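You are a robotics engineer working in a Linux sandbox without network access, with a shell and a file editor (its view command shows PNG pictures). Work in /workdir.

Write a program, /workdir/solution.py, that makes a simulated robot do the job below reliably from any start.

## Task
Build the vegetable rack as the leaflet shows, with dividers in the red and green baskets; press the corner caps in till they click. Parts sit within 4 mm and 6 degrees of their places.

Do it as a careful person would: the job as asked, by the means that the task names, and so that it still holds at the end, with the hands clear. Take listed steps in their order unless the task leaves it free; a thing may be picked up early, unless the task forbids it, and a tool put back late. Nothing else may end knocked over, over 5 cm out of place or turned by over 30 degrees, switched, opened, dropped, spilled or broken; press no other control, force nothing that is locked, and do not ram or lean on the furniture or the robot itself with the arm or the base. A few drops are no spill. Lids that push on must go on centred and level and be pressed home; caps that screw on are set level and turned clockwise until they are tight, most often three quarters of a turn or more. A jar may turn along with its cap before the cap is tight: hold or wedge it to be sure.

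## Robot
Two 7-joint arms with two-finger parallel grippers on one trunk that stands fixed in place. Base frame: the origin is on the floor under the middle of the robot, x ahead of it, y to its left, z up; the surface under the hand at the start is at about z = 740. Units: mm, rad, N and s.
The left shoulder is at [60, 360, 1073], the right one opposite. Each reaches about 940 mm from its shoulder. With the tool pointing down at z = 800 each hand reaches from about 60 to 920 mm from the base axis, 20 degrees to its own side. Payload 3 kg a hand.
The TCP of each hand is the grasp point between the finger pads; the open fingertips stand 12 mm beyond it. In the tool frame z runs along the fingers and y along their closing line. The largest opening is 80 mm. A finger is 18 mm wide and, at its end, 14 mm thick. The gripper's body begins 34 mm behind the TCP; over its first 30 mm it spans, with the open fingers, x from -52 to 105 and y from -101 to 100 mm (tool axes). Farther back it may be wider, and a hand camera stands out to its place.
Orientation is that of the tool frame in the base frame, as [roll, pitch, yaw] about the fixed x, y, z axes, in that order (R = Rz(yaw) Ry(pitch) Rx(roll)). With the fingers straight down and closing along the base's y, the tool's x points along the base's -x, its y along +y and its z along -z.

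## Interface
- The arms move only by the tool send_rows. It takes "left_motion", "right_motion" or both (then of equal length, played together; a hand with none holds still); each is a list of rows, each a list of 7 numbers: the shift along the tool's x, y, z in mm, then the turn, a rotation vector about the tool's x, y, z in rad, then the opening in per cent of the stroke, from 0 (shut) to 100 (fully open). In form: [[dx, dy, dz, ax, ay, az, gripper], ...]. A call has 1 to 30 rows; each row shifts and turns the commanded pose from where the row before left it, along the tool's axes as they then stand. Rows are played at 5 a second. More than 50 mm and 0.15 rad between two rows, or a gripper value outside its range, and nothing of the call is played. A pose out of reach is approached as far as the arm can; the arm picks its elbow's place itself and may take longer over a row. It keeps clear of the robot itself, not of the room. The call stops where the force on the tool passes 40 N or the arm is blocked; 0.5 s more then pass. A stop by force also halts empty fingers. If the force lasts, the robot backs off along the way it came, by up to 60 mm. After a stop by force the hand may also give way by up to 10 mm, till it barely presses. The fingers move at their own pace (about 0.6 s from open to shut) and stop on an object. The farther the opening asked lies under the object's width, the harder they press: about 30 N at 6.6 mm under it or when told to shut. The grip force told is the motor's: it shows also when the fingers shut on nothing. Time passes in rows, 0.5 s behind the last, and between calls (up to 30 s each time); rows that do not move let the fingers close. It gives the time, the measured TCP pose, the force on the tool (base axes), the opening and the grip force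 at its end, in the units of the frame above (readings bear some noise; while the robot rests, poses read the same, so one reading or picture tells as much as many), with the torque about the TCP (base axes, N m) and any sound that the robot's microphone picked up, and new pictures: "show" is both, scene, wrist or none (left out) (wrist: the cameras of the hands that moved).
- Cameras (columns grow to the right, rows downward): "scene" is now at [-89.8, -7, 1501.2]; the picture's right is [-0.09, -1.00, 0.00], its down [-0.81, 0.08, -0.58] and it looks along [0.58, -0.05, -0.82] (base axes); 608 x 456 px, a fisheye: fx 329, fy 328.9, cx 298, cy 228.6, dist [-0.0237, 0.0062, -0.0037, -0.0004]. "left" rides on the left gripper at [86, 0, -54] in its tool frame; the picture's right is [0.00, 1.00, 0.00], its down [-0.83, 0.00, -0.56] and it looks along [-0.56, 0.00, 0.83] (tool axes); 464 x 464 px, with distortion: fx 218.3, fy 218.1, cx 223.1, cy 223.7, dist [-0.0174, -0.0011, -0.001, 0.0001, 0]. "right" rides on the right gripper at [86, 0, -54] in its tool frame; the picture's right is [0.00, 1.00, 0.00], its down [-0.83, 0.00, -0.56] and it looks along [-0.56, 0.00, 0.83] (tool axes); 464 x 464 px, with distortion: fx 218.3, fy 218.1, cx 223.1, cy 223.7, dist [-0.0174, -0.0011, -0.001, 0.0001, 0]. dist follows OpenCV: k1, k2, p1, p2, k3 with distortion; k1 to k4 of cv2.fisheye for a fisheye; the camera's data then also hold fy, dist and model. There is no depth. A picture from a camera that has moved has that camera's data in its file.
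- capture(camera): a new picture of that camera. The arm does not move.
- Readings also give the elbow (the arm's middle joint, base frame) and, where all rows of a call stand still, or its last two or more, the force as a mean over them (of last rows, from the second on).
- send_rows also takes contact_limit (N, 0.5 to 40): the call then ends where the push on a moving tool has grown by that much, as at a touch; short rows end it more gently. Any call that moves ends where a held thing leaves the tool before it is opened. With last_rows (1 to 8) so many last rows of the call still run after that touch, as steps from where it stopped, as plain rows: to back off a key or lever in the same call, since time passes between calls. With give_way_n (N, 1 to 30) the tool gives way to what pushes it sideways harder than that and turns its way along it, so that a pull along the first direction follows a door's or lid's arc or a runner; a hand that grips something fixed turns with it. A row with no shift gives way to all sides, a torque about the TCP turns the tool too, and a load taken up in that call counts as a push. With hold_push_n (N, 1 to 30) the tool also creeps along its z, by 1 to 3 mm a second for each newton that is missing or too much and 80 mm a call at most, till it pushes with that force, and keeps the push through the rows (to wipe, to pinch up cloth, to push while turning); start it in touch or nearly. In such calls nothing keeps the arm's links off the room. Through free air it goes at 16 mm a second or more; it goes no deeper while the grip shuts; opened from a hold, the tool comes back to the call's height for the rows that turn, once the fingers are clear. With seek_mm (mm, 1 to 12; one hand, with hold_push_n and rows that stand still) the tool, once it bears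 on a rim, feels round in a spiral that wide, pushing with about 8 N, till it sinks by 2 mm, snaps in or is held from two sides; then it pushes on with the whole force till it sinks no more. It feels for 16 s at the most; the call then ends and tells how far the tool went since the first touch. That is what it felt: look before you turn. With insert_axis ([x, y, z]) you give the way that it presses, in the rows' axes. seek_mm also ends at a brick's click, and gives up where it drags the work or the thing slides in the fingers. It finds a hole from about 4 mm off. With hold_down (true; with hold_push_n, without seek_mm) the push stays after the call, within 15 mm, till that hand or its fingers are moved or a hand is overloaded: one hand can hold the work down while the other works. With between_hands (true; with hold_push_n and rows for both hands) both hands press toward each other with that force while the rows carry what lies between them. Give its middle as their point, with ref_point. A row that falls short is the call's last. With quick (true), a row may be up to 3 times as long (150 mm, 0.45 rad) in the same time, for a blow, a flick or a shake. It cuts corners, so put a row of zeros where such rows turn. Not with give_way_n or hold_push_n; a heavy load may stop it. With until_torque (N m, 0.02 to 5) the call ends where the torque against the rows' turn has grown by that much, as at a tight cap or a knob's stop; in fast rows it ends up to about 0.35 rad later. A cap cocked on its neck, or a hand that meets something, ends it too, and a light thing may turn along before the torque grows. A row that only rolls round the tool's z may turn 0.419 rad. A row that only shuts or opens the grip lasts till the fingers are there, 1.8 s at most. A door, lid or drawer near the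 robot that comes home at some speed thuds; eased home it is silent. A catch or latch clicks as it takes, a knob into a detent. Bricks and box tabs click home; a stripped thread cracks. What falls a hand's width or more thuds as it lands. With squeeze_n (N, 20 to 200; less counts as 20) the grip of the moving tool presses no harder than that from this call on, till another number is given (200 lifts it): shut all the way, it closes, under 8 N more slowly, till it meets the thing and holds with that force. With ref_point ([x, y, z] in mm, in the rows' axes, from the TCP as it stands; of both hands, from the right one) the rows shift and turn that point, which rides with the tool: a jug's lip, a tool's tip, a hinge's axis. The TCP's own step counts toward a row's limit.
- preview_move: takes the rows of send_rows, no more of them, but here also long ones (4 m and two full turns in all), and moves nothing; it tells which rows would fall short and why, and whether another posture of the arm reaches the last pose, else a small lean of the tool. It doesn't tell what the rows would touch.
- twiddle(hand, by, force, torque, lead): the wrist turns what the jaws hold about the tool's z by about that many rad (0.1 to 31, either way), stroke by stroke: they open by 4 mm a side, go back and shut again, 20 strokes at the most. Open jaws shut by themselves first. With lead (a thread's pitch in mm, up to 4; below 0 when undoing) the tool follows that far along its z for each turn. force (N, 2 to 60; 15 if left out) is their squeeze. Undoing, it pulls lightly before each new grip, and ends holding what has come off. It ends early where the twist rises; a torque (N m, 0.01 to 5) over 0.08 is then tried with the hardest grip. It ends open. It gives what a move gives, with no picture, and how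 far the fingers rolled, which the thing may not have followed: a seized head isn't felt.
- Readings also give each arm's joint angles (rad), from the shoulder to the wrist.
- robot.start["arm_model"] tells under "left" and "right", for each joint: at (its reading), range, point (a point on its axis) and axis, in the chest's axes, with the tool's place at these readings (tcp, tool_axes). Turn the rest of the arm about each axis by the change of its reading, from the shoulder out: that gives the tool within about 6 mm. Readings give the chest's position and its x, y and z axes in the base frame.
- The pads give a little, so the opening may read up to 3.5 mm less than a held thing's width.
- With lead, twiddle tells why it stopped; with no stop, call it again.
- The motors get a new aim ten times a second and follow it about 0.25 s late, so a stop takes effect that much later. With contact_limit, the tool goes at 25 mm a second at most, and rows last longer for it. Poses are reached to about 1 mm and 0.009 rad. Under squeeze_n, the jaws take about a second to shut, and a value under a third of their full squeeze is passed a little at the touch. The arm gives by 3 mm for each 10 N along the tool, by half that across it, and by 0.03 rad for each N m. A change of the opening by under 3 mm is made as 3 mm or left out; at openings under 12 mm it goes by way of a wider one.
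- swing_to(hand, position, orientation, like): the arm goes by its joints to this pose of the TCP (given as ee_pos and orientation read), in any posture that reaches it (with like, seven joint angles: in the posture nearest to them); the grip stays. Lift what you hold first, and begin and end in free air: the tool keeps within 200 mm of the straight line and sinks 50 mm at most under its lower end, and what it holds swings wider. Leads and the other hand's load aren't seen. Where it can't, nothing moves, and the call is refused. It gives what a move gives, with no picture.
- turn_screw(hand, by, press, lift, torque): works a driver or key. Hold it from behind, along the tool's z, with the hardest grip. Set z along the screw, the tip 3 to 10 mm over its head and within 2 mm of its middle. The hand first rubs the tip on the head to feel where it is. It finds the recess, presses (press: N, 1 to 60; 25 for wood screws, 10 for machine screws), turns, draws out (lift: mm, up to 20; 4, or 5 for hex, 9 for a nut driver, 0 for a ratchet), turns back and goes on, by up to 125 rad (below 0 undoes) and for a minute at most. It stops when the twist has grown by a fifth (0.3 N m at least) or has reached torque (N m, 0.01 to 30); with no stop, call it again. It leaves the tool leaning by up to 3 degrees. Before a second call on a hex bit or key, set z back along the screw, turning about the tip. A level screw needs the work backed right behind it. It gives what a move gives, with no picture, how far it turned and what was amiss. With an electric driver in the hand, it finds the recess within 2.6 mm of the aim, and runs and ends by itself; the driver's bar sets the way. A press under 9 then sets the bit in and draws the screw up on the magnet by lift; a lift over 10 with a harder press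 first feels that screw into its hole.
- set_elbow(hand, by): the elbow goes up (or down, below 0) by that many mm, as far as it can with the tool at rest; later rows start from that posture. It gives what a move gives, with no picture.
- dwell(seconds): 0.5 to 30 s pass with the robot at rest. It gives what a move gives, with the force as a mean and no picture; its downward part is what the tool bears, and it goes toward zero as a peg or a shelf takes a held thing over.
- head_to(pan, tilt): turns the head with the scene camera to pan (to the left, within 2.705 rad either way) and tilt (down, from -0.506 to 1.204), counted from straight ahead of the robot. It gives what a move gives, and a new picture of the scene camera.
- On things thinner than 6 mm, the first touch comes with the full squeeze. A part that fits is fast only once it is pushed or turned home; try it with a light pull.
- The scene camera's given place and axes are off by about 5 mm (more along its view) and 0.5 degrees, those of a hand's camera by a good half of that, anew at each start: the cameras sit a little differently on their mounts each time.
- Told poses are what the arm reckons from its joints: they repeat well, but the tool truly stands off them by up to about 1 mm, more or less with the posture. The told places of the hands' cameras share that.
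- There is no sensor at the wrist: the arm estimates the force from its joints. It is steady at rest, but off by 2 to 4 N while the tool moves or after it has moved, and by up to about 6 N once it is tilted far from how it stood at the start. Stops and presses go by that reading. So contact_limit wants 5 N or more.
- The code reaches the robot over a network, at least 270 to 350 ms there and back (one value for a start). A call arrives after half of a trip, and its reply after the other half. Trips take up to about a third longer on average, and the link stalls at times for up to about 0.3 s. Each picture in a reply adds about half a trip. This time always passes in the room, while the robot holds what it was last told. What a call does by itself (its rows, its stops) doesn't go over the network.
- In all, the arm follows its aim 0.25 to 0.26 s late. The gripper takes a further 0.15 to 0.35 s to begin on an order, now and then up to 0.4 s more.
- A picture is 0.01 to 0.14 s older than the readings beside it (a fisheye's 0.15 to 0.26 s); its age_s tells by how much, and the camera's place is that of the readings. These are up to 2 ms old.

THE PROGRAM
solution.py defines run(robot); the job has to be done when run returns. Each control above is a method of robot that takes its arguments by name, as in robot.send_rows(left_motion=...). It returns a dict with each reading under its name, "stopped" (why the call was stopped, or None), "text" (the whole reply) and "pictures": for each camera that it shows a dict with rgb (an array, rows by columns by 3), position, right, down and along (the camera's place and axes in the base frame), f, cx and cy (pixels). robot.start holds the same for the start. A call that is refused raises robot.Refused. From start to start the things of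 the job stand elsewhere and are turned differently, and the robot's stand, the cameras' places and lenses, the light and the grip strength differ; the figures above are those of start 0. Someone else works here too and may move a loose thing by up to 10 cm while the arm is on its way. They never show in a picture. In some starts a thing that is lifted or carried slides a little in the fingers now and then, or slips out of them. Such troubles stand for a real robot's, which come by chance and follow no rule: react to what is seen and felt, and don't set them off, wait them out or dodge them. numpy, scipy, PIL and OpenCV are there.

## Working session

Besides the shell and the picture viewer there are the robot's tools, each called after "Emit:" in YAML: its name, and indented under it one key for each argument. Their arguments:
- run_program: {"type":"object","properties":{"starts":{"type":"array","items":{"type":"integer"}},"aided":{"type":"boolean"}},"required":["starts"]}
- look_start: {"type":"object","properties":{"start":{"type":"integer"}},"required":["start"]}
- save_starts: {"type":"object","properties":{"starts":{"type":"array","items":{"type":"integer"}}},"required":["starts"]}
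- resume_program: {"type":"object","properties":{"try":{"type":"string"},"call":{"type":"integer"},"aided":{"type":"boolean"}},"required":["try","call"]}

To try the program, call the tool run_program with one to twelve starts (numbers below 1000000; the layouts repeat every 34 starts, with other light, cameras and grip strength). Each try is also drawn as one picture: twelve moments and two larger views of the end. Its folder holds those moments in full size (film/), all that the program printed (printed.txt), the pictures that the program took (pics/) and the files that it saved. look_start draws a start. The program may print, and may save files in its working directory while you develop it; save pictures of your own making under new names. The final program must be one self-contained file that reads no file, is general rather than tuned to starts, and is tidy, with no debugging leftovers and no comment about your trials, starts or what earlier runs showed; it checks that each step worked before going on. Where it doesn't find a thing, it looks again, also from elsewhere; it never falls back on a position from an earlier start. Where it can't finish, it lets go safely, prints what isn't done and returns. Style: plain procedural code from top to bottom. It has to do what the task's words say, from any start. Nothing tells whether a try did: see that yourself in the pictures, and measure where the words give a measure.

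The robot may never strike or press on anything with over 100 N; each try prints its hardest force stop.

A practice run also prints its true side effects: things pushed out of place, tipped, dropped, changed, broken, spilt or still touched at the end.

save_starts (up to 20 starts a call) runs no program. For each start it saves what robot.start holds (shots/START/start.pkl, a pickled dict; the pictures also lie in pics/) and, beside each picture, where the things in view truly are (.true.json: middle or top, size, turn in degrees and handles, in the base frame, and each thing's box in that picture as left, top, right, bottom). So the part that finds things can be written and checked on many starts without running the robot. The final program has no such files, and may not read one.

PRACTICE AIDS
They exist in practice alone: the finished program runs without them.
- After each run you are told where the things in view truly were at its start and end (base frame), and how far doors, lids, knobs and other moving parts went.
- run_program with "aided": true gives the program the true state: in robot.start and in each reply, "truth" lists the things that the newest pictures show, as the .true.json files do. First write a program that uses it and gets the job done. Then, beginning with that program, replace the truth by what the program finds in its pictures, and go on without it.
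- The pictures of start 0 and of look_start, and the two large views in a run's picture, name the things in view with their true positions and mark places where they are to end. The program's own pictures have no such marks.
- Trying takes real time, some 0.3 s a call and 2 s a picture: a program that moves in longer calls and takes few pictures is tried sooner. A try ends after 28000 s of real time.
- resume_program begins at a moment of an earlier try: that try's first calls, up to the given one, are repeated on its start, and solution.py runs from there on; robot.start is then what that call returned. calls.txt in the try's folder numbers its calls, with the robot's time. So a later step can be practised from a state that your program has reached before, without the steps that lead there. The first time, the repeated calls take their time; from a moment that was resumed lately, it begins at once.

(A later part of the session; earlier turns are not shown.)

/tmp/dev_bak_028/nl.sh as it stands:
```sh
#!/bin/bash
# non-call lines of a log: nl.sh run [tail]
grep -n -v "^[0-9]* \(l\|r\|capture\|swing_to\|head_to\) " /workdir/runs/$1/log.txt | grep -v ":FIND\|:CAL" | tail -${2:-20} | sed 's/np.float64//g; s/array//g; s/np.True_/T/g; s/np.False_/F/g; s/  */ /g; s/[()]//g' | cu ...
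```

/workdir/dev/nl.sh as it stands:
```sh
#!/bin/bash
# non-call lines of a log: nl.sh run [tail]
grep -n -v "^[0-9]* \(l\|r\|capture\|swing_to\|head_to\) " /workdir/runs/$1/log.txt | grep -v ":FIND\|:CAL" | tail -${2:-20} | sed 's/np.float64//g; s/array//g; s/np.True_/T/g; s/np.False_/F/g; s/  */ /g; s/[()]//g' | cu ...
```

Emit:
run_program:
  starts: [304,283,284,272,273,274,276,277,278,279,280,281]
  aided: true

```text
start 304: the program ran to its end; ended at 639 s after 233 calls; force stops 0; side effects: none; picture: runs/039_start304/film.png
truly, at the start (base frame, mm): yellow rack basket middle [570.0, 345.0, 777.0], turned -90.0 degrees; green rack basket middle [632.0, -219.0, 777.0], turned 153.0 degrees; rack post middle [435.0, 220.0, 800.0], turned -90.0 degrees; rack post middle [435.0, 285.0, 800.0], turned -90.0 degrees; rack post middle [365.0, 220.0, 800.0], turned -90.0 degrees; rack post middle [365.0, 285.0, 800.0], turned -90.0 degrees; rack post middle [435.0, -80.0, 800.0], turned -90.0 degrees; rack post middle [435.0, -145.0, 800.0], turned -90.0 degrees; rack post middle [365.0, -80.0, 800.0], turned -90.0 degrees; rack post middle [365.0, -145.0, 800.0], turned -90.0 degrees; basket divider middle [400.0, 145.0, 780.0], turned -90.0 degrees; basket divider middle [400.0, 95.0, 780.0], turned -90.0 degrees; basket divider middle [400.0, 45.0, 780.0], turned -90.0 degrees; basket divider middle [400.0, -5.0, 780.0], turned -90.0 degrees; corner cap middle [395.0, 415.0, 765.0], turned 105.0 degrees; corner cap middle [447.0, 391.0, 765.0], turned -14.0 degrees
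truly, at the end (base frame, mm): yellow rack basket middle [570.0, 70.0, 895.0], turned -90.0 degrees; green rack basket middle [632.0, -219.0, 777.0], turned 153.0 degrees; rack post middle [512.0, 173.0, 950.0], turned -90.0 degrees; rack post middle [628.0, 173.0, 950.0], turned -105.0 degrees; rack post middle [412.0, 233.0, 763.0], turned -46.0 degrees; rack post middle [628.0, -33.0, 950.0], turned -135.0 degrees; rack post middle [628.0, 173.0, 840.0], turned -60.0 degrees; rack post middle [628.0, -33.0, 840.0], turned -89.0 degrees; rack post middle [512.0, 173.0, 840.0], turned -99.0 degrees; rack post middle [512.0, -33.0, 840.0], turned -89.0 degrees; basket divider middle [400.0, 145.0, 780.0], turned -90.0 degrees; basket divider middle [570.0, 107.0, 792.0], turned -90.0 degrees; basket divider middle [570.0, 35.0, 792.0], turned -90.0 degrees; basket divider middle [400.0, 95.0, 780.0], turned -90.0 degrees; corner cap middle [395.0, 415.0, 765.0], turned 104.0 degrees; corner cap middle [447.0, 391.0, 765.0], turned -14.0 degrees
Trying again, as the left arm stopped: stopped in row 4 (left hand): the held thing left the tool; the commanded pose is now the measured one.
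Trying again, as the left arm stopped: stopped in row 4 (left hand): the held thing left the tool; the commanded pose is now the measured one.
Stopped, as no grip gets a post to its place. Not done: posts on the yellow basket, green basket on the yellow basket, dividers on the green basket, caps on the green basket.

start 283: the program ran to its end; ended at 782 s after 308 calls; force stops 0; side effects: none; picture: runs/039_start283/film.png
truly, at the start (base frame, mm): yellow rack basket middle [570.0, 295.0, 777.0], turned -90.0 degrees; green rack basket middle [640.0, -308.0, 777.0], turned -134.0 degrees; rack post middle [435.0, 170.0, 800.0], turned -90.0 degrees; rack post middle [435.0, 235.0, 800.0], turned -90.0 degrees; rack post middle [365.0, 170.0, 800.0], turned -90.0 degrees; rack post middle [365.0, 235.0, 800.0], turned -90.0 degrees; rack post middle [435.0, -130.0, 800.0], turned -90.0 degrees; rack post middle [435.0, -195.0, 800.0], turned -90.0 degrees; rack post middle [365.0, -130.0, 800.0], turned -90.0 degrees; rack post middle [365.0, -195.0, 800.0], turned -90.0 degrees; basket divider middle [400.0, 95.0, 780.0], turned -90.0 degrees; basket divider middle [400.0, 45.0, 780.0], turned -90.0 degrees; basket divider middle [400.0, -5.0, 780.0], turned -90.0 degrees; basket divider middle [400.0, -55.0, 780.0], turned -90.0 degrees; corner cap middle [454.0, 362.0, 765.0], turned -23.0 degrees; corner cap middle [306.0, 67.0, 753.0], turned 37.0 degrees
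truly, at the end (base frame, mm): yellow rack basket middle [571.0, 21.0, 895.0], turned -90.0 degrees; green rack basket middle [572.0, 21.0, 1005.0], turned -90.0 degrees; rack post middle [513.0, 124.0, 950.0], turned -89.0 degrees; rack post middle [630.0, -82.0, 950.0], turned -135.0 degrees; rack post middle [513.0, 124.0, 840.0], turned -90.0 degrees; rack post middle [513.0, -82.0, 840.0], turned -75.0 degrees; rack post middle [514.0, -82.0, 950.0], turned -90.0 degrees; rack post middle [629.0, -82.0, 840.0], turned -90.0 degrees; basket divider middle [573.0, 57.0, 1012.0], turned -90.0 degrees; basket divider middle [570.0, 57.0, 792.0], turned -90.0 degrees; basket divider middle [571.0, -15.0, 792.0], turned -90.0 degrees; basket divider middle [572.0, -15.0, 1012.0], turned -90.0 degrees; corner cap middle [514.0, 123.0, 1032.0], turned -113.0 degrees; corner cap middle [630.0, -82.0, 1032.0], turned -83.0 degrees; corner cap middle [514.0, -83.0, 1032.0], turned 180.0 degrees; corner cap middle [630.0, 124.0, 1032.0], turned 104.0 degrees
The rack is built; 4 clicks were heard.

start 284: the program ran to its end; ended at 729 s after 299 calls; force stops 0; side effects: none; picture: runs/039_start284/film.png
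truly, at the start (base frame, mm): yellow rack basket middle [670.0, 245.0, 777.0], turned -90.0 degrees; green rack basket middle [666.0, -391.0, 777.0], turned -102.0 degrees; rack post middle [535.0, 120.0, 800.0], turned -90.0 degrees; rack post middle [535.0, 185.0, 800.0], turned -90.0 degrees; rack post middle [465.0, 120.0, 800.0], turned -90.0 degrees; rack post middle [465.0, 185.0, 800.0], turned -90.0 degrees; rack post middle [535.0, -180.0, 800.0], turned -90.0 degrees; rack post middle [535.0, -245.0, 800.0], turned -90.0 degrees; rack post middle [465.0, -180.0, 800.0], turned -90.0 degrees; rack post middle [465.0, -245.0, 800.0], turned -90.0 degrees; basket divider middle [500.0, 45.0, 780.0], turned -90.0 degrees; basket divider middle [500.0, -5.0, 780.0], turned -90.0 degrees; basket divider middle [500.0, -55.0, 780.0], turned -90.0 degrees; basket divider middle [500.0, -105.0, 780.0], turned -90.0 degrees; corner cap middle [405.0, 318.0, 753.0], turned 61.0 degrees; corner cap middle [575.0, 82.0, 765.0], turned 179.0 degrees
truly, at the end (base frame, mm): yellow rack basket middle [671.0, -30.0, 895.0], turned -90.0 degrees; green rack basket middle [670.0, -30.0, 1005.0], turned -90.0 degrees; rack post middle [612.0, -133.0, 840.0], turned -120.0 degrees; rack post middle [729.0, 73.0, 840.0], turned -75.0 degrees; rack post middle [613.0, 73.0, 840.0], turned -90.0 degrees; rack post middle [612.0, -133.0, 950.0], turned -90.0 degrees; rack post middle [613.0, 73.0, 950.0], turned -76.0 degrees; rack post middle [729.0, 73.0, 950.0], turned -105.0 degrees; basket divider middle [671.0, 6.0, 1012.0], turned -90.0 degrees; basket divider middle [670.0, -66.0, 1012.0], turned -90.0 degrees; corner cap middle [729.0, 72.0, 1032.0], turned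 46.0 degrees; corner cap middle [613.0, 73.0, 1032.0], turned -17.0 degrees; corner cap middle [612.0, -133.0, 1032.0], turned 171.0 degrees; corner cap middle [728.0, -134.0, 1032.0], turned 114.0 degrees
The rack is built; 4 clicks were heard.

start 272: the program ran to its end; ended at 1616 s after 549 calls; force stops 0; side effects: none; picture: runs/039_start272/film.png
truly, at the start (base frame, mm): yellow rack basket middle [520.0, 195.0, 777.0], turned -90.0 degrees; green rack basket middle [558.0, -379.0, 777.0], turned -152.0 degrees; rack post middle [385.0, 70.0, 800.0], turned -90.0 degrees; rack post middle [385.0, 135.0, 800.0], turned -90.0 degrees; rack post middle [315.0, 70.0, 800.0], turned -90.0 degrees; rack post middle [315.0, 135.0, 800.0], turned -90.0 degrees; rack post middle [385.0, -230.0, 800.0], turned -90.0 degrees; rack post middle [385.0, -295.0, 800.0], turned -90.0 degrees; rack post middle [315.0, -230.0, 800.0], turned -90.0 degrees; rack post middle [315.0, -295.0, 800.0], turned -90.0 degrees; basket divider middle [350.0, -5.0, 780.0], turned -90.0 degrees; basket divider middle [350.0, -55.0, 780.0], turned -90.0 degrees; basket divider middle [350.0, -105.0, 780.0], turned -90.0 degrees; basket divider middle [350.0, -155.0, 780.0], turned -90.0 degrees; corner cap middle [384.0, 305.0, 765.0], turned 124.0 degrees; corner cap middle [276.0, 280.0, 765.0], turned -112.0 degrees
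truly, at the end (base frame, mm): yellow rack basket middle [520.0, -81.0, 895.0], turned -91.0 degrees; green rack basket middle [521.0, -81.0, 1005.0], turned -91.0 degrees; rack post middle [463.0, 23.0, 840.0], turned -128.0 degrees; rack post middle [464.0, 23.0, 950.0], turned -91.0 degrees; rack post middle [461.0, -183.0, 840.0], turned -93.0 degrees; rack post middle [461.0, -183.0, 950.0], turned -76.0 degrees; rack post middle [577.0, -185.0, 950.0], turned -80.0 degrees; basket divider middle [520.0, -46.0, 1012.0], turned -91.0 degrees; basket divider middle [521.0, -44.0, 792.0], turned -91.0 degrees; basket divider middle [520.0, -116.0, 792.0], turned -91.0 degrees; basket divider middle [520.0, -117.0, 1012.0], turned -91.0 degrees; corner cap middle [580.0, 21.0, 1032.0], turned 94.0 degrees; corner cap middle [464.0, 23.0, 1032.0], turned -143.0 degrees; corner cap middle [462.0, -183.0, 1032.0], turned -102.0 degrees; corner cap middle [578.0, -185.0, 1032.0], turned 23.0 degrees; chai holder middle [380.0, 740.0, 749.0], turned -90.0 degrees
Trying again, as the post wasn't seen where it had been.
Trying again, as the right arm stopped: stopped in row 7 (right hand): the held thing left the tool; the commanded pose is now the measured one.
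Trying again, as the yellow basket wasn't gripped.
Trying again, as the left arm stopped: stopped in row 14 (left hand): the held thing left the tool; the commanded pose is now the measured one.
Trying again, as the post needs a new grip.
Trying again, as the post needs a new grip.
Trying again, as the post needs a new grip.
Trying again, as the post needs a new grip.
Trying again, as the post needs a new grip.
Trying again, as the post needs a new grip.
Trying again, as the post needs a new grip.
Trying again, as the post needs a new grip.
The rack is built; 4 clicks were heard.

start 273: the program ran to its end; ended at 752 s after 302 calls; force stops 0; side effects: none; picture: runs/039_start273/film.png
truly, at the start (base frame, mm): yellow rack basket middle [620.0, 295.0, 777.0], turned -90.0 degrees; green rack basket middle [691.0, -297.0, 777.0], turned -145.0 degrees; rack post middle [485.0, 170.0, 800.0], turned -90.0 degrees; rack post middle [485.0, 235.0, 800.0], turned -90.0 degrees; rack post middle [415.0, 170.0, 800.0], turned -90.0 degrees; rack post middle [415.0, 235.0, 800.0], turned -90.0 degrees; rack post middle [485.0, -130.0, 800.0], turned -90.0 degrees; rack post middle [485.0, -195.0, 800.0], turned -90.0 degrees; rack post middle [415.0, -130.0, 800.0], turned -90.0 degrees; rack post middle [415.0, -195.0, 800.0], turned -90.0 degrees; basket divider middle [450.0, 95.0, 780.0], turned -90.0 degrees; basket divider middle [450.0, 45.0, 780.0], turned -90.0 degrees; basket divider middle [450.0, -5.0, 780.0], turned -90.0 degrees; basket divider middle [450.0, -55.0, 780.0], turned -90.0 degrees; corner cap middle [352.0, 235.0, 753.0], turned 114.0 degrees; corner cap middle [485.0, 374.0, 765.0], turned 70.0 degrees
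truly, at the end (base frame, mm): yellow rack basket middle [620.0, 19.0, 895.0], turned -90.0 degrees; green rack basket middle [621.0, 19.0, 1005.0], turned -90.0 degrees; rack post middle [562.0, 122.0, 840.0], turned -89.0 degrees; rack post middle [563.0, 122.0, 950.0], turned -90.0 degrees; rack post middle [679.0, 122.0, 950.0], turned -90.0 degrees; rack post middle [562.0, -84.0, 840.0], turned -90.0 degrees; rack post middle [563.0, -84.0, 950.0], turned -105.0 degrees; rack post middle [679.0, -84.0, 950.0], turned -90.0 degrees; basket divider middle [621.0, 55.0, 1012.0], turned -90.0 degrees; basket divider middle [619.0, 55.0, 792.0], turned -90.0 degrees; basket divider middle [620.0, -17.0, 1012.0], turned -90.0 degrees; corner cap middle [679.0, 122.0, 1032.0], turned 115.0 degrees; corner cap middle [563.0, 122.0, 1032.0], turned -35.0 degrees; corner cap middle [679.0, -84.0, 1032.0], turned -11.0 degrees; corner cap middle [563.0, -84.0, 1032.0], turned -150.0 degrees
Trying again, as the cap wasn't seen where it had been.
The rack is built; 4 clicks were heard.

start 274: the program ran to its end; ended at 743 s after 298 calls; force stops 0; side effects: none; picture: runs/039_start274/film.png
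truly, at the start (base frame, mm): yellow rack basket middle [569.0, 272.0, 777.0], turned -78.0 degrees; green rack basket middle [583.0, -366.0, 777.0], turned 93.0 degrees; rack post middle [435.0, 120.0, 800.0], turned -90.0 degrees; rack post middle [435.0, 185.0, 800.0], turned -90.0 degrees; rack post middle [365.0, 120.0, 800.0], turned -90.0 degrees; rack post middle [365.0, 185.0, 800.0], turned -90.0 degrees; rack post middle [435.0, -180.0, 800.0], turned -90.0 degrees; rack post middle [435.0, -245.0, 800.0], turned -90.0 degrees; rack post middle [365.0, -180.0, 800.0], turned -90.0 degrees; rack post middle [365.0, -245.0, 800.0], turned -90.0 degrees; basket divider middle [400.0, 45.0, 780.0], turned -90.0 degrees; basket divider middle [400.0, -5.0, 780.0], turned -90.0 degrees; basket divider middle [400.0, -55.0, 780.0], turned -90.0 degrees; basket divider middle [400.0, -105.0, 780.0], turned -90.0 degrees; corner cap middle [391.0, 304.0, 765.0], turned -131.0 degrees; corner cap middle [403.0, 248.0, 765.0], turned 132.0 degrees
truly, at the end (base frame, mm): yellow rack basket middle [571.0, -30.0, 895.0], turned -90.0 degrees; green rack basket middle [572.0, -30.0, 1005.0], turned 90.0 degrees; rack post middle [512.0, 72.0, 840.0], turned -90.0 degrees; rack post middle [513.0, 73.0, 950.0], turned -105.0 degrees; rack post middle [629.0, 73.0, 950.0], turned -76.0 degrees; rack post middle [628.0, 73.0, 840.0], turned -75.0 degrees; rack post middle [513.0, -133.0, 840.0], turned -89.0 degrees; rack post middle [514.0, -134.0, 950.0], turned -103.0 degrees; basket divider middle [571.0, 7.0, 1012.0], turned -90.0 degrees; basket divider middle [571.0, -66.0, 792.0], turned -90.0 degrees; basket divider middle [572.0, -66.0, 1012.0], turned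 -90.0 degrees; corner cap middle [630.0, -133.0, 1032.0], turned -176.0 degrees; corner cap middle [513.0, 73.0, 1032.0], turned 57.0 degrees; corner cap middle [514.0, -133.0, 1032.0], turned 160.0 degrees; corner cap middle [629.0, 73.0, 1032.0], turned -168.0 degrees; chai holder middle [430.0, 790.0, 749.0], turned -90.0 degrees
The rack is built; 4 clicks were heard.

start 276: the program ran to its end; ended at 789 s after 318 calls; force stops 0; side effects: none; picture: runs/039_start276/film.png
truly, at the start (base frame, mm): yellow rack basket middle [520.0, 345.0, 777.0], turned -90.0 degrees; green rack basket middle [546.0, -257.0, 777.0], turned 98.0 degrees; rack post middle [385.0, 220.0, 800.0], turned -90.0 degrees; rack post middle [385.0, 285.0, 800.0], turned -90.0 degrees; rack post middle [315.0, 220.0, 800.0], turned -90.0 degrees; rack post middle [315.0, 285.0, 800.0], turned -90.0 degrees; rack post middle [385.0, -80.0, 800.0], turned -90.0 degrees; rack post middle [385.0, -145.0, 800.0], turned -90.0 degrees; rack post middle [315.0, -80.0, 800.0], turned -90.0 degrees; rack post middle [315.0, -145.0, 800.0], turned -90.0 degrees; basket divider middle [350.0, 145.0, 780.0], turned -90.0 degrees; basket divider middle [350.0, 95.0, 780.0], turned -90.0 degrees; basket divider middle [350.0, 45.0, 780.0], turned -90.0 degrees; basket divider middle [350.0, -5.0, 780.0], turned -90.0 degrees; corner cap middle [271.0, 224.0, 765.0], turned -70.0 degrees; corner cap middle [303.0, 441.0, 765.0], turned -17.0 degrees
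truly, at the end (base frame, mm): yellow rack basket middle [520.0, 67.0, 895.0], turned -90.0 degrees; green rack basket middle [521.0, 67.0, 1005.0], turned 90.0 degrees; rack post middle [462.0, 170.0, 840.0], turned -90.0 degrees; rack post middle [578.0, 171.0, 840.0], turned -59.0 degrees; rack post middle [462.0, 170.0, 950.0], turned -90.0 degrees; rack post middle [578.0, 170.0, 950.0], turned -120.0 degrees; rack post middle [463.0, -36.0, 840.0], turned -89.0 degrees; rack post middle [463.0, -36.0, 950.0], turned -59.0 degrees; basket divider middle [521.0, 103.0, 1012.0], turned -90.0 degrees; basket divider middle [522.0, 32.0, 792.0], turned -90.0 degrees; basket divider middle [521.0, 31.0, 1012.0], turned -90.0 degrees; corner cap middle [463.0, 170.0, 1032.0], turned -145.0 degrees; corner cap middle [579.0, 170.0, 1032.0], turned -62.0 degrees; corner cap middle [579.0, -36.0, 1032.0], turned 143.0 degrees; corner cap middle [463.0, -36.0, 1032.0], turned -111.0 degrees; enamel tumbler middle [545.0, 785.0, 778.0], turned -90.0 degrees
Trying again, as the yellow basket wasn't gripped.
The rack is built; 4 clicks were heard.

start 277: the program ran to its end; ended at 1016 s after 386 calls; force stops 0; side effects: none; picture: runs/039_start277/film.png
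truly, at the start (base frame, mm): yellow rack basket middle [520.0, 345.0, 777.0], turned -90.0 degrees; green rack basket middle [591.0, -272.0, 777.0], turned 83.0 degrees; rack post middle [385.0, 220.0, 800.0], turned -90.0 degrees; rack post middle [385.0, 285.0, 800.0], turned -90.0 degrees; rack post middle [315.0, 220.0, 800.0], turned -90.0 degrees; rack post middle [315.0, 285.0, 800.0], turned -90.0 degrees; rack post middle [385.0, -80.0, 800.0], turned -90.0 degrees; rack post middle [385.0, -145.0, 800.0], turned -90.0 degrees; rack post middle [315.0, -80.0, 800.0], turned -90.0 degrees; rack post middle [315.0, -145.0, 800.0], turned -90.0 degrees; basket divider middle [350.0, 145.0, 780.0], turned -90.0 degrees; basket divider middle [350.0, 95.0, 780.0], turned -90.0 degrees; basket divider middle [350.0, 45.0, 780.0], turned -90.0 degrees; basket divider middle [350.0, -5.0, 780.0], turned -90.0 degrees; corner cap middle [422.0, 339.0, 765.0], turned -16.0 degrees; corner cap middle [254.0, 150.0, 753.0], turned -124.0 degrees
truly, at the end (base frame, mm): yellow rack basket middle [520.0, 70.0, 895.0], turned -90.0 degrees; green rack basket middle [521.0, 70.0, 1005.0], turned 90.0 degrees; rack post middle [462.0, 173.0, 840.0], turned -89.0 degrees; rack post middle [462.0, 173.0, 950.0], turned -90.0 degrees; rack post middle [462.0, -33.0, 840.0], turned -89.0 degrees; rack post middle [578.0, -33.0, 840.0], turned -90.0 degrees; rack post middle [462.0, -33.0, 950.0], turned -59.0 degrees; rack post middle [578.0, -33.0, 950.0], turned -60.0 degrees; basket divider middle [520.0, 106.0, 1012.0], turned -90.0 degrees; basket divider middle [521.0, 106.0, 792.0], turned -90.0 degrees; basket divider middle [521.0, 34.0, 792.0], turned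 -90.0 degrees; basket divider middle [520.0, 34.0, 1012.0], turned -90.0 degrees; corner cap middle [462.0, 173.0, 1032.0], turned -106.0 degrees; corner cap middle [578.0, 173.0, 1032.0], turned -124.0 degrees; corner cap middle [579.0, -33.0, 1032.0], turned -111.0 degrees; corner cap middle [463.0, -33.0, 1032.0], turned 39.0 degrees
Trying again, as the left arm stopped: stopped in row 7 (left hand): the held thing left the tool; the commanded pose is now the measured one.
The rack is built; 4 clicks were heard.

start 278: the program ran to its end; ended at 692 s after 278 calls; force stops 0; side effects: none; picture: runs/039_start278/film.png
truly, at the start (base frame, mm): yellow rack basket middle [645.0, 225.0, 777.0], turned -99.0 degrees; green rack basket middle [680.0, -418.0, 777.0], turned -50.0 degrees; rack post middle [485.0, 70.0, 800.0], turned -90.0 degrees; rack post middle [485.0, 135.0, 800.0], turned -90.0 degrees; rack post middle [415.0, 70.0, 800.0], turned -90.0 degrees; rack post middle [415.0, 135.0, 800.0], turned -90.0 degrees; rack post middle [485.0, -230.0, 800.0], turned -90.0 degrees; rack post middle [485.0, -295.0, 800.0], turned -90.0 degrees; rack post middle [415.0, -230.0, 800.0], turned -90.0 degrees; rack post middle [415.0, -295.0, 800.0], turned -90.0 degrees; basket divider middle [450.0, -5.0, 780.0], turned -90.0 degrees; basket divider middle [450.0, -55.0, 780.0], turned -90.0 degrees; basket divider middle [450.0, -105.0, 780.0], turned -90.0 degrees; basket divider middle [450.0, -155.0, 780.0], turned -90.0 degrees; corner cap middle [372.0, 154.0, 765.0], turned -1.0 degrees; corner cap middle [439.0, 309.0, 765.0], turned 63.0 degrees
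truly, at the end (base frame, mm): yellow rack basket middle [621.0, -80.0, 895.0], turned -90.0 degrees; green rack basket middle [621.0, -79.0, 1005.0], turned 90.0 degrees; rack post middle [563.0, 23.0, 840.0], turned -105.0 degrees; rack post middle [679.0, 23.0, 840.0], turned -105.0 degrees; rack post middle [563.0, 23.0, 950.0], turned -90.0 degrees; rack post middle [679.0, 23.0, 950.0], turned -75.0 degrees; rack post middle [563.0, -183.0, 840.0], turned -90.0 degrees; rack post middle [563.0, -183.0, 950.0], turned -90.0 degrees; basket divider middle [621.0, -43.0, 1012.0], turned -90.0 degrees; basket divider middle [621.0, -43.0, 792.0], turned -90.0 degrees; basket divider middle [621.0, -116.0, 792.0], turned -90.0 degrees; basket divider middle [621.0, -115.0, 1012.0], turned -90.0 degrees; corner cap middle [563.0, 24.0, 1032.0], turned -62.0 degrees; corner cap middle [679.0, 23.0, 1032.0], turned 49.0 degrees; corner cap middle [563.0, -182.0, 1032.0], turned 107.0 degrees; corner cap middle [679.0, -183.0, 1032.0], turned 73.0 degrees
The rack is built; 4 clicks were heard.

start 279: the program ran to its end; ended at 746 s after 302 calls; force stops 0; side effects: none; picture: runs/039_start279/film.png
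truly, at the start (base frame, mm): yellow rack basket middle [679.0, 283.0, 777.0], turned -116.0 degrees; green rack basket middle [727.0, -350.0, 777.0], turned 96.0 degrees; rack post middle [535.0, 120.0, 800.0], turned -90.0 degrees; rack post middle [535.0, 185.0, 800.0], turned -90.0 degrees; rack post middle [465.0, 120.0, 800.0], turned -90.0 degrees; rack post middle [465.0, 185.0, 800.0], turned -90.0 degrees; rack post middle [535.0, -180.0, 800.0], turned -90.0 degrees; rack post middle [535.0, -245.0, 800.0], turned -90.0 degrees; rack post middle [465.0, -180.0, 800.0], turned -90.0 degrees; rack post middle [465.0, -245.0, 800.0], turned -90.0 degrees; basket divider middle [500.0, 45.0, 780.0], turned -90.0 degrees; basket divider middle [500.0, -5.0, 780.0], turned -90.0 degrees; basket divider middle [500.0, -55.0, 780.0], turned -90.0 degrees; basket divider middle [500.0, -105.0, 780.0], turned -90.0 degrees; corner cap middle [512.0, 355.0, 765.0], turned -176.0 degrees; corner cap middle [435.0, 315.0, 765.0], turned 164.0 degrees
truly, at the end (base frame, mm): yellow rack basket middle [671.0, -30.0, 895.0], turned -90.0 degrees; green rack basket middle [672.0, -30.0, 1005.0], turned 90.0 degrees; rack post middle [613.0, 73.0, 840.0], turned -90.0 degrees; rack post middle [729.0, 73.0, 840.0], turned -104.0 degrees; rack post middle [613.0, 73.0, 950.0], turned -76.0 degrees; rack post middle [730.0, 73.0, 950.0], turned -90.0 degrees; rack post middle [613.0, -133.0, 840.0], turned -90.0 degrees; rack post middle [614.0, -133.0, 950.0], turned -89.0 degrees; basket divider middle [672.0, 6.0, 1012.0], turned -90.0 degrees; basket divider middle [672.0, -65.0, 1012.0], turned -90.0 degrees; corner cap middle [614.0, 73.0, 1032.0], turned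 48.0 degrees; corner cap middle [730.0, 73.0, 1032.0], turned 150.0 degrees; corner cap middle [730.0, -133.0, 1032.0], turned -13.0 degrees; corner cap middle [614.0, -133.0, 1032.0], turned 77.0 degrees
Trying again, as the cap wasn't seen where it had been.
The rack is built; 4 clicks were heard.

start 280: the program ran to its end; ended at 729 s after 289 calls; force stops 0; side effects: none; picture: runs/039_start280/film.png
truly, at the start (base frame, mm): yellow rack basket middle [620.0, 195.0, 777.0], turned -90.0 degrees; green rack basket middle [643.0, -399.0, 777.0], turned -140.0 degrees; rack post middle [485.0, 70.0, 800.0], turned -90.0 degrees; rack post middle [485.0, 135.0, 800.0], turned -90.0 degrees; rack post middle [415.0, 70.0, 800.0], turned -90.0 degrees; rack post middle [415.0, 135.0, 800.0], turned -90.0 degrees; rack post middle [485.0, -230.0, 800.0], turned -90.0 degrees; rack post middle [485.0, -295.0, 800.0], turned -90.0 degrees; rack post middle [415.0, -230.0, 800.0], turned -90.0 degrees; rack post middle [415.0, -295.0, 800.0], turned -90.0 degrees; basket divider middle [450.0, -5.0, 780.0], turned -90.0 degrees; basket divider middle [450.0, -55.0, 780.0], turned -90.0 degrees; basket divider middle [450.0, -105.0, 780.0], turned -90.0 degrees; basket divider middle [450.0, -155.0, 780.0], turned -90.0 degrees; corner cap middle [391.0, 282.0, 765.0], turned -149.0 degrees; corner cap middle [493.0, 250.0, 765.0], turned 108.0 degrees
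truly, at the end (base frame, mm): yellow rack basket middle [621.0, -80.0, 895.0], turned -90.0 degrees; green rack basket middle [621.0, -80.0, 1005.0], turned -90.0 degrees; rack post middle [563.0, 23.0, 840.0], turned -105.0 degrees; rack post middle [679.0, 23.0, 840.0], turned -106.0 degrees; rack post middle [563.0, 23.0, 950.0], turned -105.0 degrees; rack post middle [679.0, 22.0, 950.0], turned -76.0 degrees; rack post middle [562.0, -183.0, 840.0], turned -90.0 degrees; rack post middle [562.0, -183.0, 950.0], turned -90.0 degrees; basket divider middle [620.0, -44.0, 1012.0], turned -91.0 degrees; basket divider middle [620.0, -116.0, 792.0], turned -90.0 degrees; basket divider middle [621.0, -116.0, 1012.0], turned -90.0 degrees; corner cap middle [679.0, 23.0, 1032.0], turned -165.0 degrees; corner cap middle [563.0, 23.0, 1032.0], turned 33.0 degrees; corner cap middle [563.0, -183.0, 1032.0], turned 55.0 degrees; corner cap middle [679.0, -183.0, 1032.0], turned -137.0 degrees; chai holder middle [480.0, 740.0, 749.0], turned -90.0 degrees
The rack is built; 4 clicks were heard.

start 281: the program ran to its end; ended at 746 s after 306 calls; force stops 0; side effects: none; picture: runs/039_start281/film.png
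truly, at the start (base frame, mm): yellow rack basket middle [518.0, 315.0, 777.0], turned -105.0 degrees; green rack basket middle [568.0, -280.0, 777.0], turned 28.0 degrees; rack post middle [385.0, 120.0, 800.0], turned -90.0 degrees; rack post middle [385.0, 185.0, 800.0], turned -90.0 degrees; rack post middle [315.0, 120.0, 800.0], turned -90.0 degrees; rack post middle [315.0, 185.0, 800.0], turned -90.0 degrees; rack post middle [385.0, -180.0, 800.0], turned -90.0 degrees; rack post middle [385.0, -245.0, 800.0], turned -90.0 degrees; rack post middle [315.0, -180.0, 800.0], turned -90.0 degrees; rack post middle [315.0, -245.0, 800.0], turned -90.0 degrees; basket divider middle [350.0, 45.0, 780.0], turned -90.0 degrees; basket divider middle [350.0, -5.0, 780.0], turned -90.0 degrees; basket divider middle [350.0, -55.0, 780.0], turned -90.0 degrees; basket divider middle [350.0, -105.0, 780.0], turned -90.0 degrees; corner cap middle [261.0, 152.0, 753.0], turned 129.0 degrees; corner cap middle [292.0, 288.0, 765.0], turned 37.0 degrees
truly, at the end (base frame, mm): yellow rack basket middle [521.0, -30.0, 895.0], turned -90.0 degrees; green rack basket middle [520.0, -31.0, 1005.0], turned 90.0 degrees; rack post middle [463.0, 73.0, 840.0], turned -94.0 degrees; rack post middle [462.0, 72.0, 950.0], turned -90.0 degrees; rack post middle [462.0, -133.0, 840.0], turned -75.0 degrees; rack post middle [578.0, -133.0, 840.0], turned -90.0 degrees; rack post middle [462.0, -133.0, 950.0], turned -60.0 degrees; rack post middle [579.0, -133.0, 950.0], turned -76.0 degrees; basket divider middle [520.0, 6.0, 1012.0], turned -90.0 degrees; basket divider middle [520.0, 6.0, 792.0], turned -90.0 degrees; basket divider middle [521.0, -66.0, 792.0], turned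 -90.0 degrees; basket divider middle [520.0, -67.0, 1012.0], turned -90.0 degrees; corner cap middle [462.0, 72.0, 1032.0], turned 94.0 degrees; corner cap middle [578.0, 73.0, 1032.0], turned 64.0 degrees; corner cap middle [463.0, -134.0, 1032.0], turned 11.0 degrees; corner cap middle [579.0, -133.0, 1032.0], turned -4.0 degrees
Trying again, as the left arm stopped: stopped in row 5 (left hand): the held thing left the tool; the commanded pose is now the measured one.
The rack is built; 4 clicks were heard.
```

```bash
cd /workdir/dev && ./nl.sh 039_start304 32 260; echo; python3 sm.py 039_start272 039_start276 039_start277 039_start281 | cut -c1-230
```

```text
236:HOME yellow 0.93 [ 1.92 0.07 -0.22] [ 0. 0. -0.] | err [-0.09 0.62 -0.22] tilt 0/0
237:PLAN post left 4.5 [433.83 219.87 800.11] [511.98 171.71 950.01] [-0.43 -0. -0. -0.39 0. -0. ] [ 0. 0. 19.]
240:PRE post 0.85 [ 0.33 0.15 -0.12] | err [-0.84 0.02 -0.01] tilt 0/0
245:HELD post 0.79 [-0.15 0.12 -0.17] [-0. -0. 0.] | err [-0.27 0.16 -0.83] tilt 0/1
246:RACK yellow 0.91 [-1. 1.35 0. ] -0.002 | err [-1. 0.07 0.01] tilt 0/0
249:DOWN post False True -0.5
253:HOME post 0.87 [ 0.22 0.26 -0.29] [-0. 0. 0.] | err [-0.55 0.46 -0.28] tilt 0/0
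254:PLAN post left 4.9 [434.02 284.76 800.14] [627.23 172.96 950.01] [-0.33 -0. 0. -0.47 0. -0. ] [ 0. 0. 19.]
257:PRE post 0.78 [-0. 0.27 -0.03] | err [-0.99 0.04 0.12] tilt 0/0
262:HELD post 0.93 [0.81 0.26 1.06] [-0. 0.01 -0. ] | err [-0.69 -0.24 0.24] tilt 0/0
263:RACK yellow 0.93 [-0.12 0.67 -0.08] 0.001 | err [-1.11 0.74 -0.07] tilt 0/0
266:DOWN post False True -1.0
270:HOME post 0.88 [-0.08 -0.04 -0.03] [-0. 0. -0.] | err [-1.08 0.67 -0.03] tilt 0/0
271:PLAN post left 6.3 [364.05 220.24 800.17] [510.79 -32.19 950. ] [-0.35 0.05 0.14 -0.33 0.05 0.14] [ 0. 0. 19.]
274:PRE post 0.83 [ 0.29 -0.27 0.01] | err [-0.67 -0.03 0.18] tilt 0/0
278:HITCH the left arm stopped: stopped in row 4 left hand: the held thing left the tool; the commanded pose is now the measured one
287:NOTE rack 0.77 [ 0.33 -0.37 -0.14] | err [-0.79 0.41 -0.14] tilt 0/0
294:NOTE search post [376.85 208.51 752. ] [0.84, [411.31, 233.78, 762.86], -0.0, T, 0.79, [411.3 , 233.74, 762.84], 0.0, T, 0.79, [411.3 , 233.75, 762.85], 0.0, T]
295:NOTE found post 0.84 [411.31 233.78 762.86] -0.0 | err [-0.69 0.78 -0.14] tilt 90/90
296:PLAN post left inf [411.31 233.78 762.86] [627.09 -32.69 950. ] [ 1.06 -0.58 0.33 -0.44 -0.39 -0.81] [ 0. 0. 19.]
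297:PLAN post left inf [411.31 233.78 762.86] [ 364.87 -145.74 800.01] [ 1.06 -0.58 0.33 -0.54 -0.46 -0.77] [ 0. 0. 19.]
298:PLAN post left -14.0 [364.03 284.95 800.09] [627.09 -32.69 950. ] [-0.02 0. 0.15 -0.44 0.06 0.14] [ 0. 0. 19.]
301:PRE post 0.63 [-0.1 -0.01 -0.01] | err [-1.07 -0.06 0.08] tilt 0/0
306:HELD post 0.89 [-0.45 -0.16 -0.42] [-0. 0.01 -0. ] | err [-0.87 0.8 0.24] tilt 0/1
307:RACK yellow 0.97 [ 0.42 0.61 -0.02] 0.001 | err [-0.35 1. -0.01] tilt 0/0
310:DOWN post False True 0.6
314:HOME post 0.9 [ 0.05 -0.43 0.97] [ 0. 0. -0.] | err [-0.68 0.62 0.97] tilt 0/0
315:PLAN post left inf [411.31 233.78 762.86] [511.59 -31.97 950. ] [ 1.06 -0.58 0.33 -0.07 -0.06 -0.9 ] [ 0. 0. 19.]
316:PLAN post left inf [411.31 233.78 762.86] [ 364.87 -145.74 800.01] [ 1.06 -0.58 0.33 -0.54 -0.46 -0.77] [ 0. 0. 19.]
317:PLAN post left inf [411.31 233.78 762.86] [511.59 -31.97 950. ] [ 1.06 -0.58 0.33 -0.07 -0.06 -0.9 ] [ 0. 0. 19.]
318:PLAN post left inf [411.31 233.78 762.86] [ 364.87 -145.74 800.01] [ 1.06 -0.58 0.33 -0.54 -0.46 -0.77] [ 0. 0. 19.]
320:cpu 291.775382657 real 1325.7273573875427

039_start272 cpu 590.113666127 real 2035.677122592926 {'CAL': 0.85, 'PRE': 0.48, 'HELD': 0.56, 'RACK': 0.8, 'HOME': 0.7}
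   102: HELD post 0.73 [-0.11 -0.82 13.14] [ 0. -0.02 -0. ] | err [ 0.59 -0.74 0.36] tilt 1/1
   118: PRE post 0.48 [0.52 0.37 0.03] | err [0.97 0.45 0.25] tilt 0/0
   119: HITCH the post wasn't seen where it had been
   127: NOTE rack 0.64 [-0.69 -0.19 0.1 ] 
   134: NOTE search post [ 385.45 -294.92 752. ] [(np.float64(0.68), array([ 385.54, -294.8 , 800.62]), np.float64(1.0), np.True_), (np.float64(0.45), array([ 258.71, -170.73, 779.24]), np.float64(0
   135: NOTE found post 0.68 [ 385.54 -294.8 800.62] 1.0 | err [0.54 0.2 0.62] tilt 0/0
   139: PRE post 0.56 [ 0.14 -0.13 -0.05] | err [0.68 0.08 0.57] tilt 0/0
   144: HELD post 0.56 [ 0.15 -0.31 0.26] [-0. -0. -0.] | err [1.14 1.3 1.37] tilt 0/0
   159: 108 r 7 t 282.4 [459.3, 25.4, 922.7] [3.136, ] stopped in row 7 (right hand): the held thing left the tool; the commanded pose is now the measured one
   160: HITCH the right arm stopped: stopped in row 7 (right hand): the held thing left the tool; the commanded pose is now the measured one
   169: NOTE rack 0.62 [-0.57 -0.72 0.28] 
   178: NOTE search post [459.23 25.48 755.01] [(np.float64(0.82), array([420.34, 51.02, 800.07]), np.float64(1.0), np.True_), (np.float64(0.74), array([420.24, 51.05, 800.03]), np.float64(-1.0), np
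   185: NOTE search post [420.34 51.02 800.07] [(np.float64(0.77), array([420.36, 51.17, 800.12]), np.float64(1.0), np.True_), (np.float64(0.69), array([420.23, 51.29, 800.19]), np.float64(-1.0), np
   186: NOTE found post 0.77 [420.36 51.17 800.12] 1.0 | err [ 0.36 -0.83 0.12] tilt 0/0
039_start276 cpu 209.642157216 real 1309.723077535629 {'CAL': 0.77, 'PRE': 0.69, 'HELD': 0.76, 'RACK': 0.83, 'HOME': 0.68}
   56: FIND cap 0.61 [250.54 -97.33 752.81] 1.0 True
   64: NOTE search cap [250.54 -97.33 752. ] [(np.float64(0.71), array([250.68, -96.51, 752.1 ]), np.float64(1.0), np.True_), (np.float64(0.62), array([250.94, -96.02, 752.28]), np.float64(1.0), np
   71: NOTE search cap [250.68 -96.51 752.1 ] [(np.float64(0.77), array([250.74, -96.38, 751.65]), np.float64(1.0), np.True_), (np.float64(0.68), array([250.55, -96.75, 751.63]), np.float64(1.0), n
   72: NOTE found cap 0.77 [250.74 -96.38 751.65] 1.0 | err [ -20.26 -320.38 -11.85] tilt 0/0
   187: NOTE missed 0.719982745757826 0.0
   188: HITCH the yellow basket wasn't gripped
   197: NOTE rack 0.77 [ 0.23 -1.55 0.21] 
   204: NOTE search yellow [519.91 345.13 752. ] [(np.float64(0.84), array([465.32, 369.63, 802.08]), np.float64(1.0), np.True_), (np.float64(0.53), array([465.33, 345.48, 802.26]), np.float64(1.0),
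   211: NOTE search yellow [465.32 369.63 802.08] [(np.float64(0.86), array([465.29, 369.93, 802.22]), np.float64(1.0), np.True_), (np.float64(0.81), array([465.27, 370. , 802.27]), np.float64(1.0),
   212: NOTE found yellow 0.86 [465.29 369.93 802.22] 1.0 | err [-0.7 -0.15 0.22] tilt 0/0
039_start277 cpu 261.494085303 real 1431.92662525177 {'CAL': 0.8, 'PRE': 0.69, 'HELD': 0.69, 'RACK': 0.85, 'HOME': 0.77}
   55: FIND cap 0.66 [256.42 149.02 752.1 ] 1.0 True
   56: FIND cap 0.6 [420.99 339.09 763.64] 1.0 True
   65: NOTE search cap [256.42 149.02 752. ] [(np.float64(0.69), array([253.76, 150.06, 752.1 ]), np.float64(1.0), np.True_), (np.float64(0.6), array([253.59, 150.36, 752.44]), np.float64(1.0), np.
   72: NOTE search cap [253.76 150.06 752.1 ] [(np.float64(0.59), array([254.38, 150.32, 752.22]), np.float64(1.0), np.True_), (np.float64(0.52), array([253.53, 150.58, 752.08]), np.float64(0.99), 
   79: NOTE search cap [420.99 339.09 752. ] [(np.float64(0.72), array([421.5 , 339.28, 763.87]), np.float64(1.0), np.True_), (np.float64(0.62), array([422.14, 338.96, 763.3 ]), np.float64(1.0), np
   86: NOTE search cap [421.5 339.28 763.87] [(np.float64(0.68), array([421.98, 339.64, 763.88]), np.float64(1.0), np.True_), (np.float64(0.59), array([421.68, 339.83, 763.85]), np.float64(1.0), np
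   94: NOTE search cap [328.96 71.25 752. ] [(np.float64(0.72), array([253.33, 149.39, 752.1 ]), np.float64(1.0), np.True_), (np.float64(0.59), array([255.54, 147.8 , 762.66]), np.float64(-0.89), n
   101: NOTE search cap [253.33 149.39 752.1 ] [(np.float64(0.61), array([254.32, 150.12, 751.81]), np.float64(1.0), np.True_), (np.float64(0.6), array([254.29, 149.98, 751.68]), np.float64(1.0), np
   108: NOTE search cap [328.96 361.25 752. ] [(np.float64(0.68), array([421.8 , 339.98, 763.34]), np.float64(1.0), np.True_), (np.float64(0.58), array([421.85, 340.28, 763.06]), np.float64(1.0), np
   115: NOTE search cap [421.8 339.98 763.34] [(np.float64(0.71), array([422.15, 339.39, 763.82]), np.float64(1.0), np.True_), (np.float64(0.61), array([421.72, 339.53, 763.83]), np.float64(1.0), np
   116: NOTE found cap 0.71 [422.15 339.39 763.82] 1.0 | err [0.15 0.39 0.32] tilt 0/0
   124: NOTE search cap [256.42 149.02 752. ] [(np.float64(0.69), array([253.9 , 149.99, 752.14]), np.float64(1.0), np.True_), (np.float64(0.59), array([253.87, 149.99, 752.69]), np.float64(1.0), np
   131: NOTE search cap [253.9 149.99 752.14] [(np.float64(0.59), array([254.23, 150.04, 751.77]), np.float64(1.0), np.True_), (np.float64(0.58), array([254.29, 150.04, 751.81]), np.float64(1.0), np
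   138: NOTE search cap [328.96 71.25 752. ] [(np.float64(0.72), array([253.15, 149.38, 752.13]), np.float64(1.0), np.True_), (np.float64(0.6), array([255.22, 147.68, 763.33]), np.float64(-0.9), np.
039_start281 cpu 188.448647814 real 1241.176079273223 {'CAL': 0.84, 'PRE': 0.74, 'HELD': 0.77, 'RACK': 0.88, 'HOME': 0.8}
   135: 90 l 7 t 245.4 [405.1, 107.1, 923.8] [3.14, ] stopped in row 5 (left hand): the held thing left the tool; the commanded pose is now the measured one
   136: HITCH the left arm stopped: stopped in row 5 (left hand): the held thing left the tool; the commanded pose is now the measured one
   146: NOTE rack 0.83 [ 0.15 0.18 -0.03] 
   154: NOTE search post [405.13 107.12 752. ] [(np.float64(0.81), array([380.13, 115.89, 800.36]), np.float64(-0.99), np.True_), (np.float64(0.8), array([380.12, 115.88, 800.36]), np.float64(-0.99)
   155: NOTE found post 0.81 [380.13 115.89 800.36] -0.99 | err [ 0.13 -0.11 0.36] tilt 10/9
   299: HELD divider 0.96 [ 0.27 0.35 14.39] [-0. 0.01 0. ] | err [-0.41 1.13 -0.09] tilt 0/0
   339: HELD cap 0.9 [-1.36 0.82 4.61] [0. 0.03 0. ] | err [-0.17 0.94 -0.6 ] tilt 2/0
   351: PREVIEW 9
```

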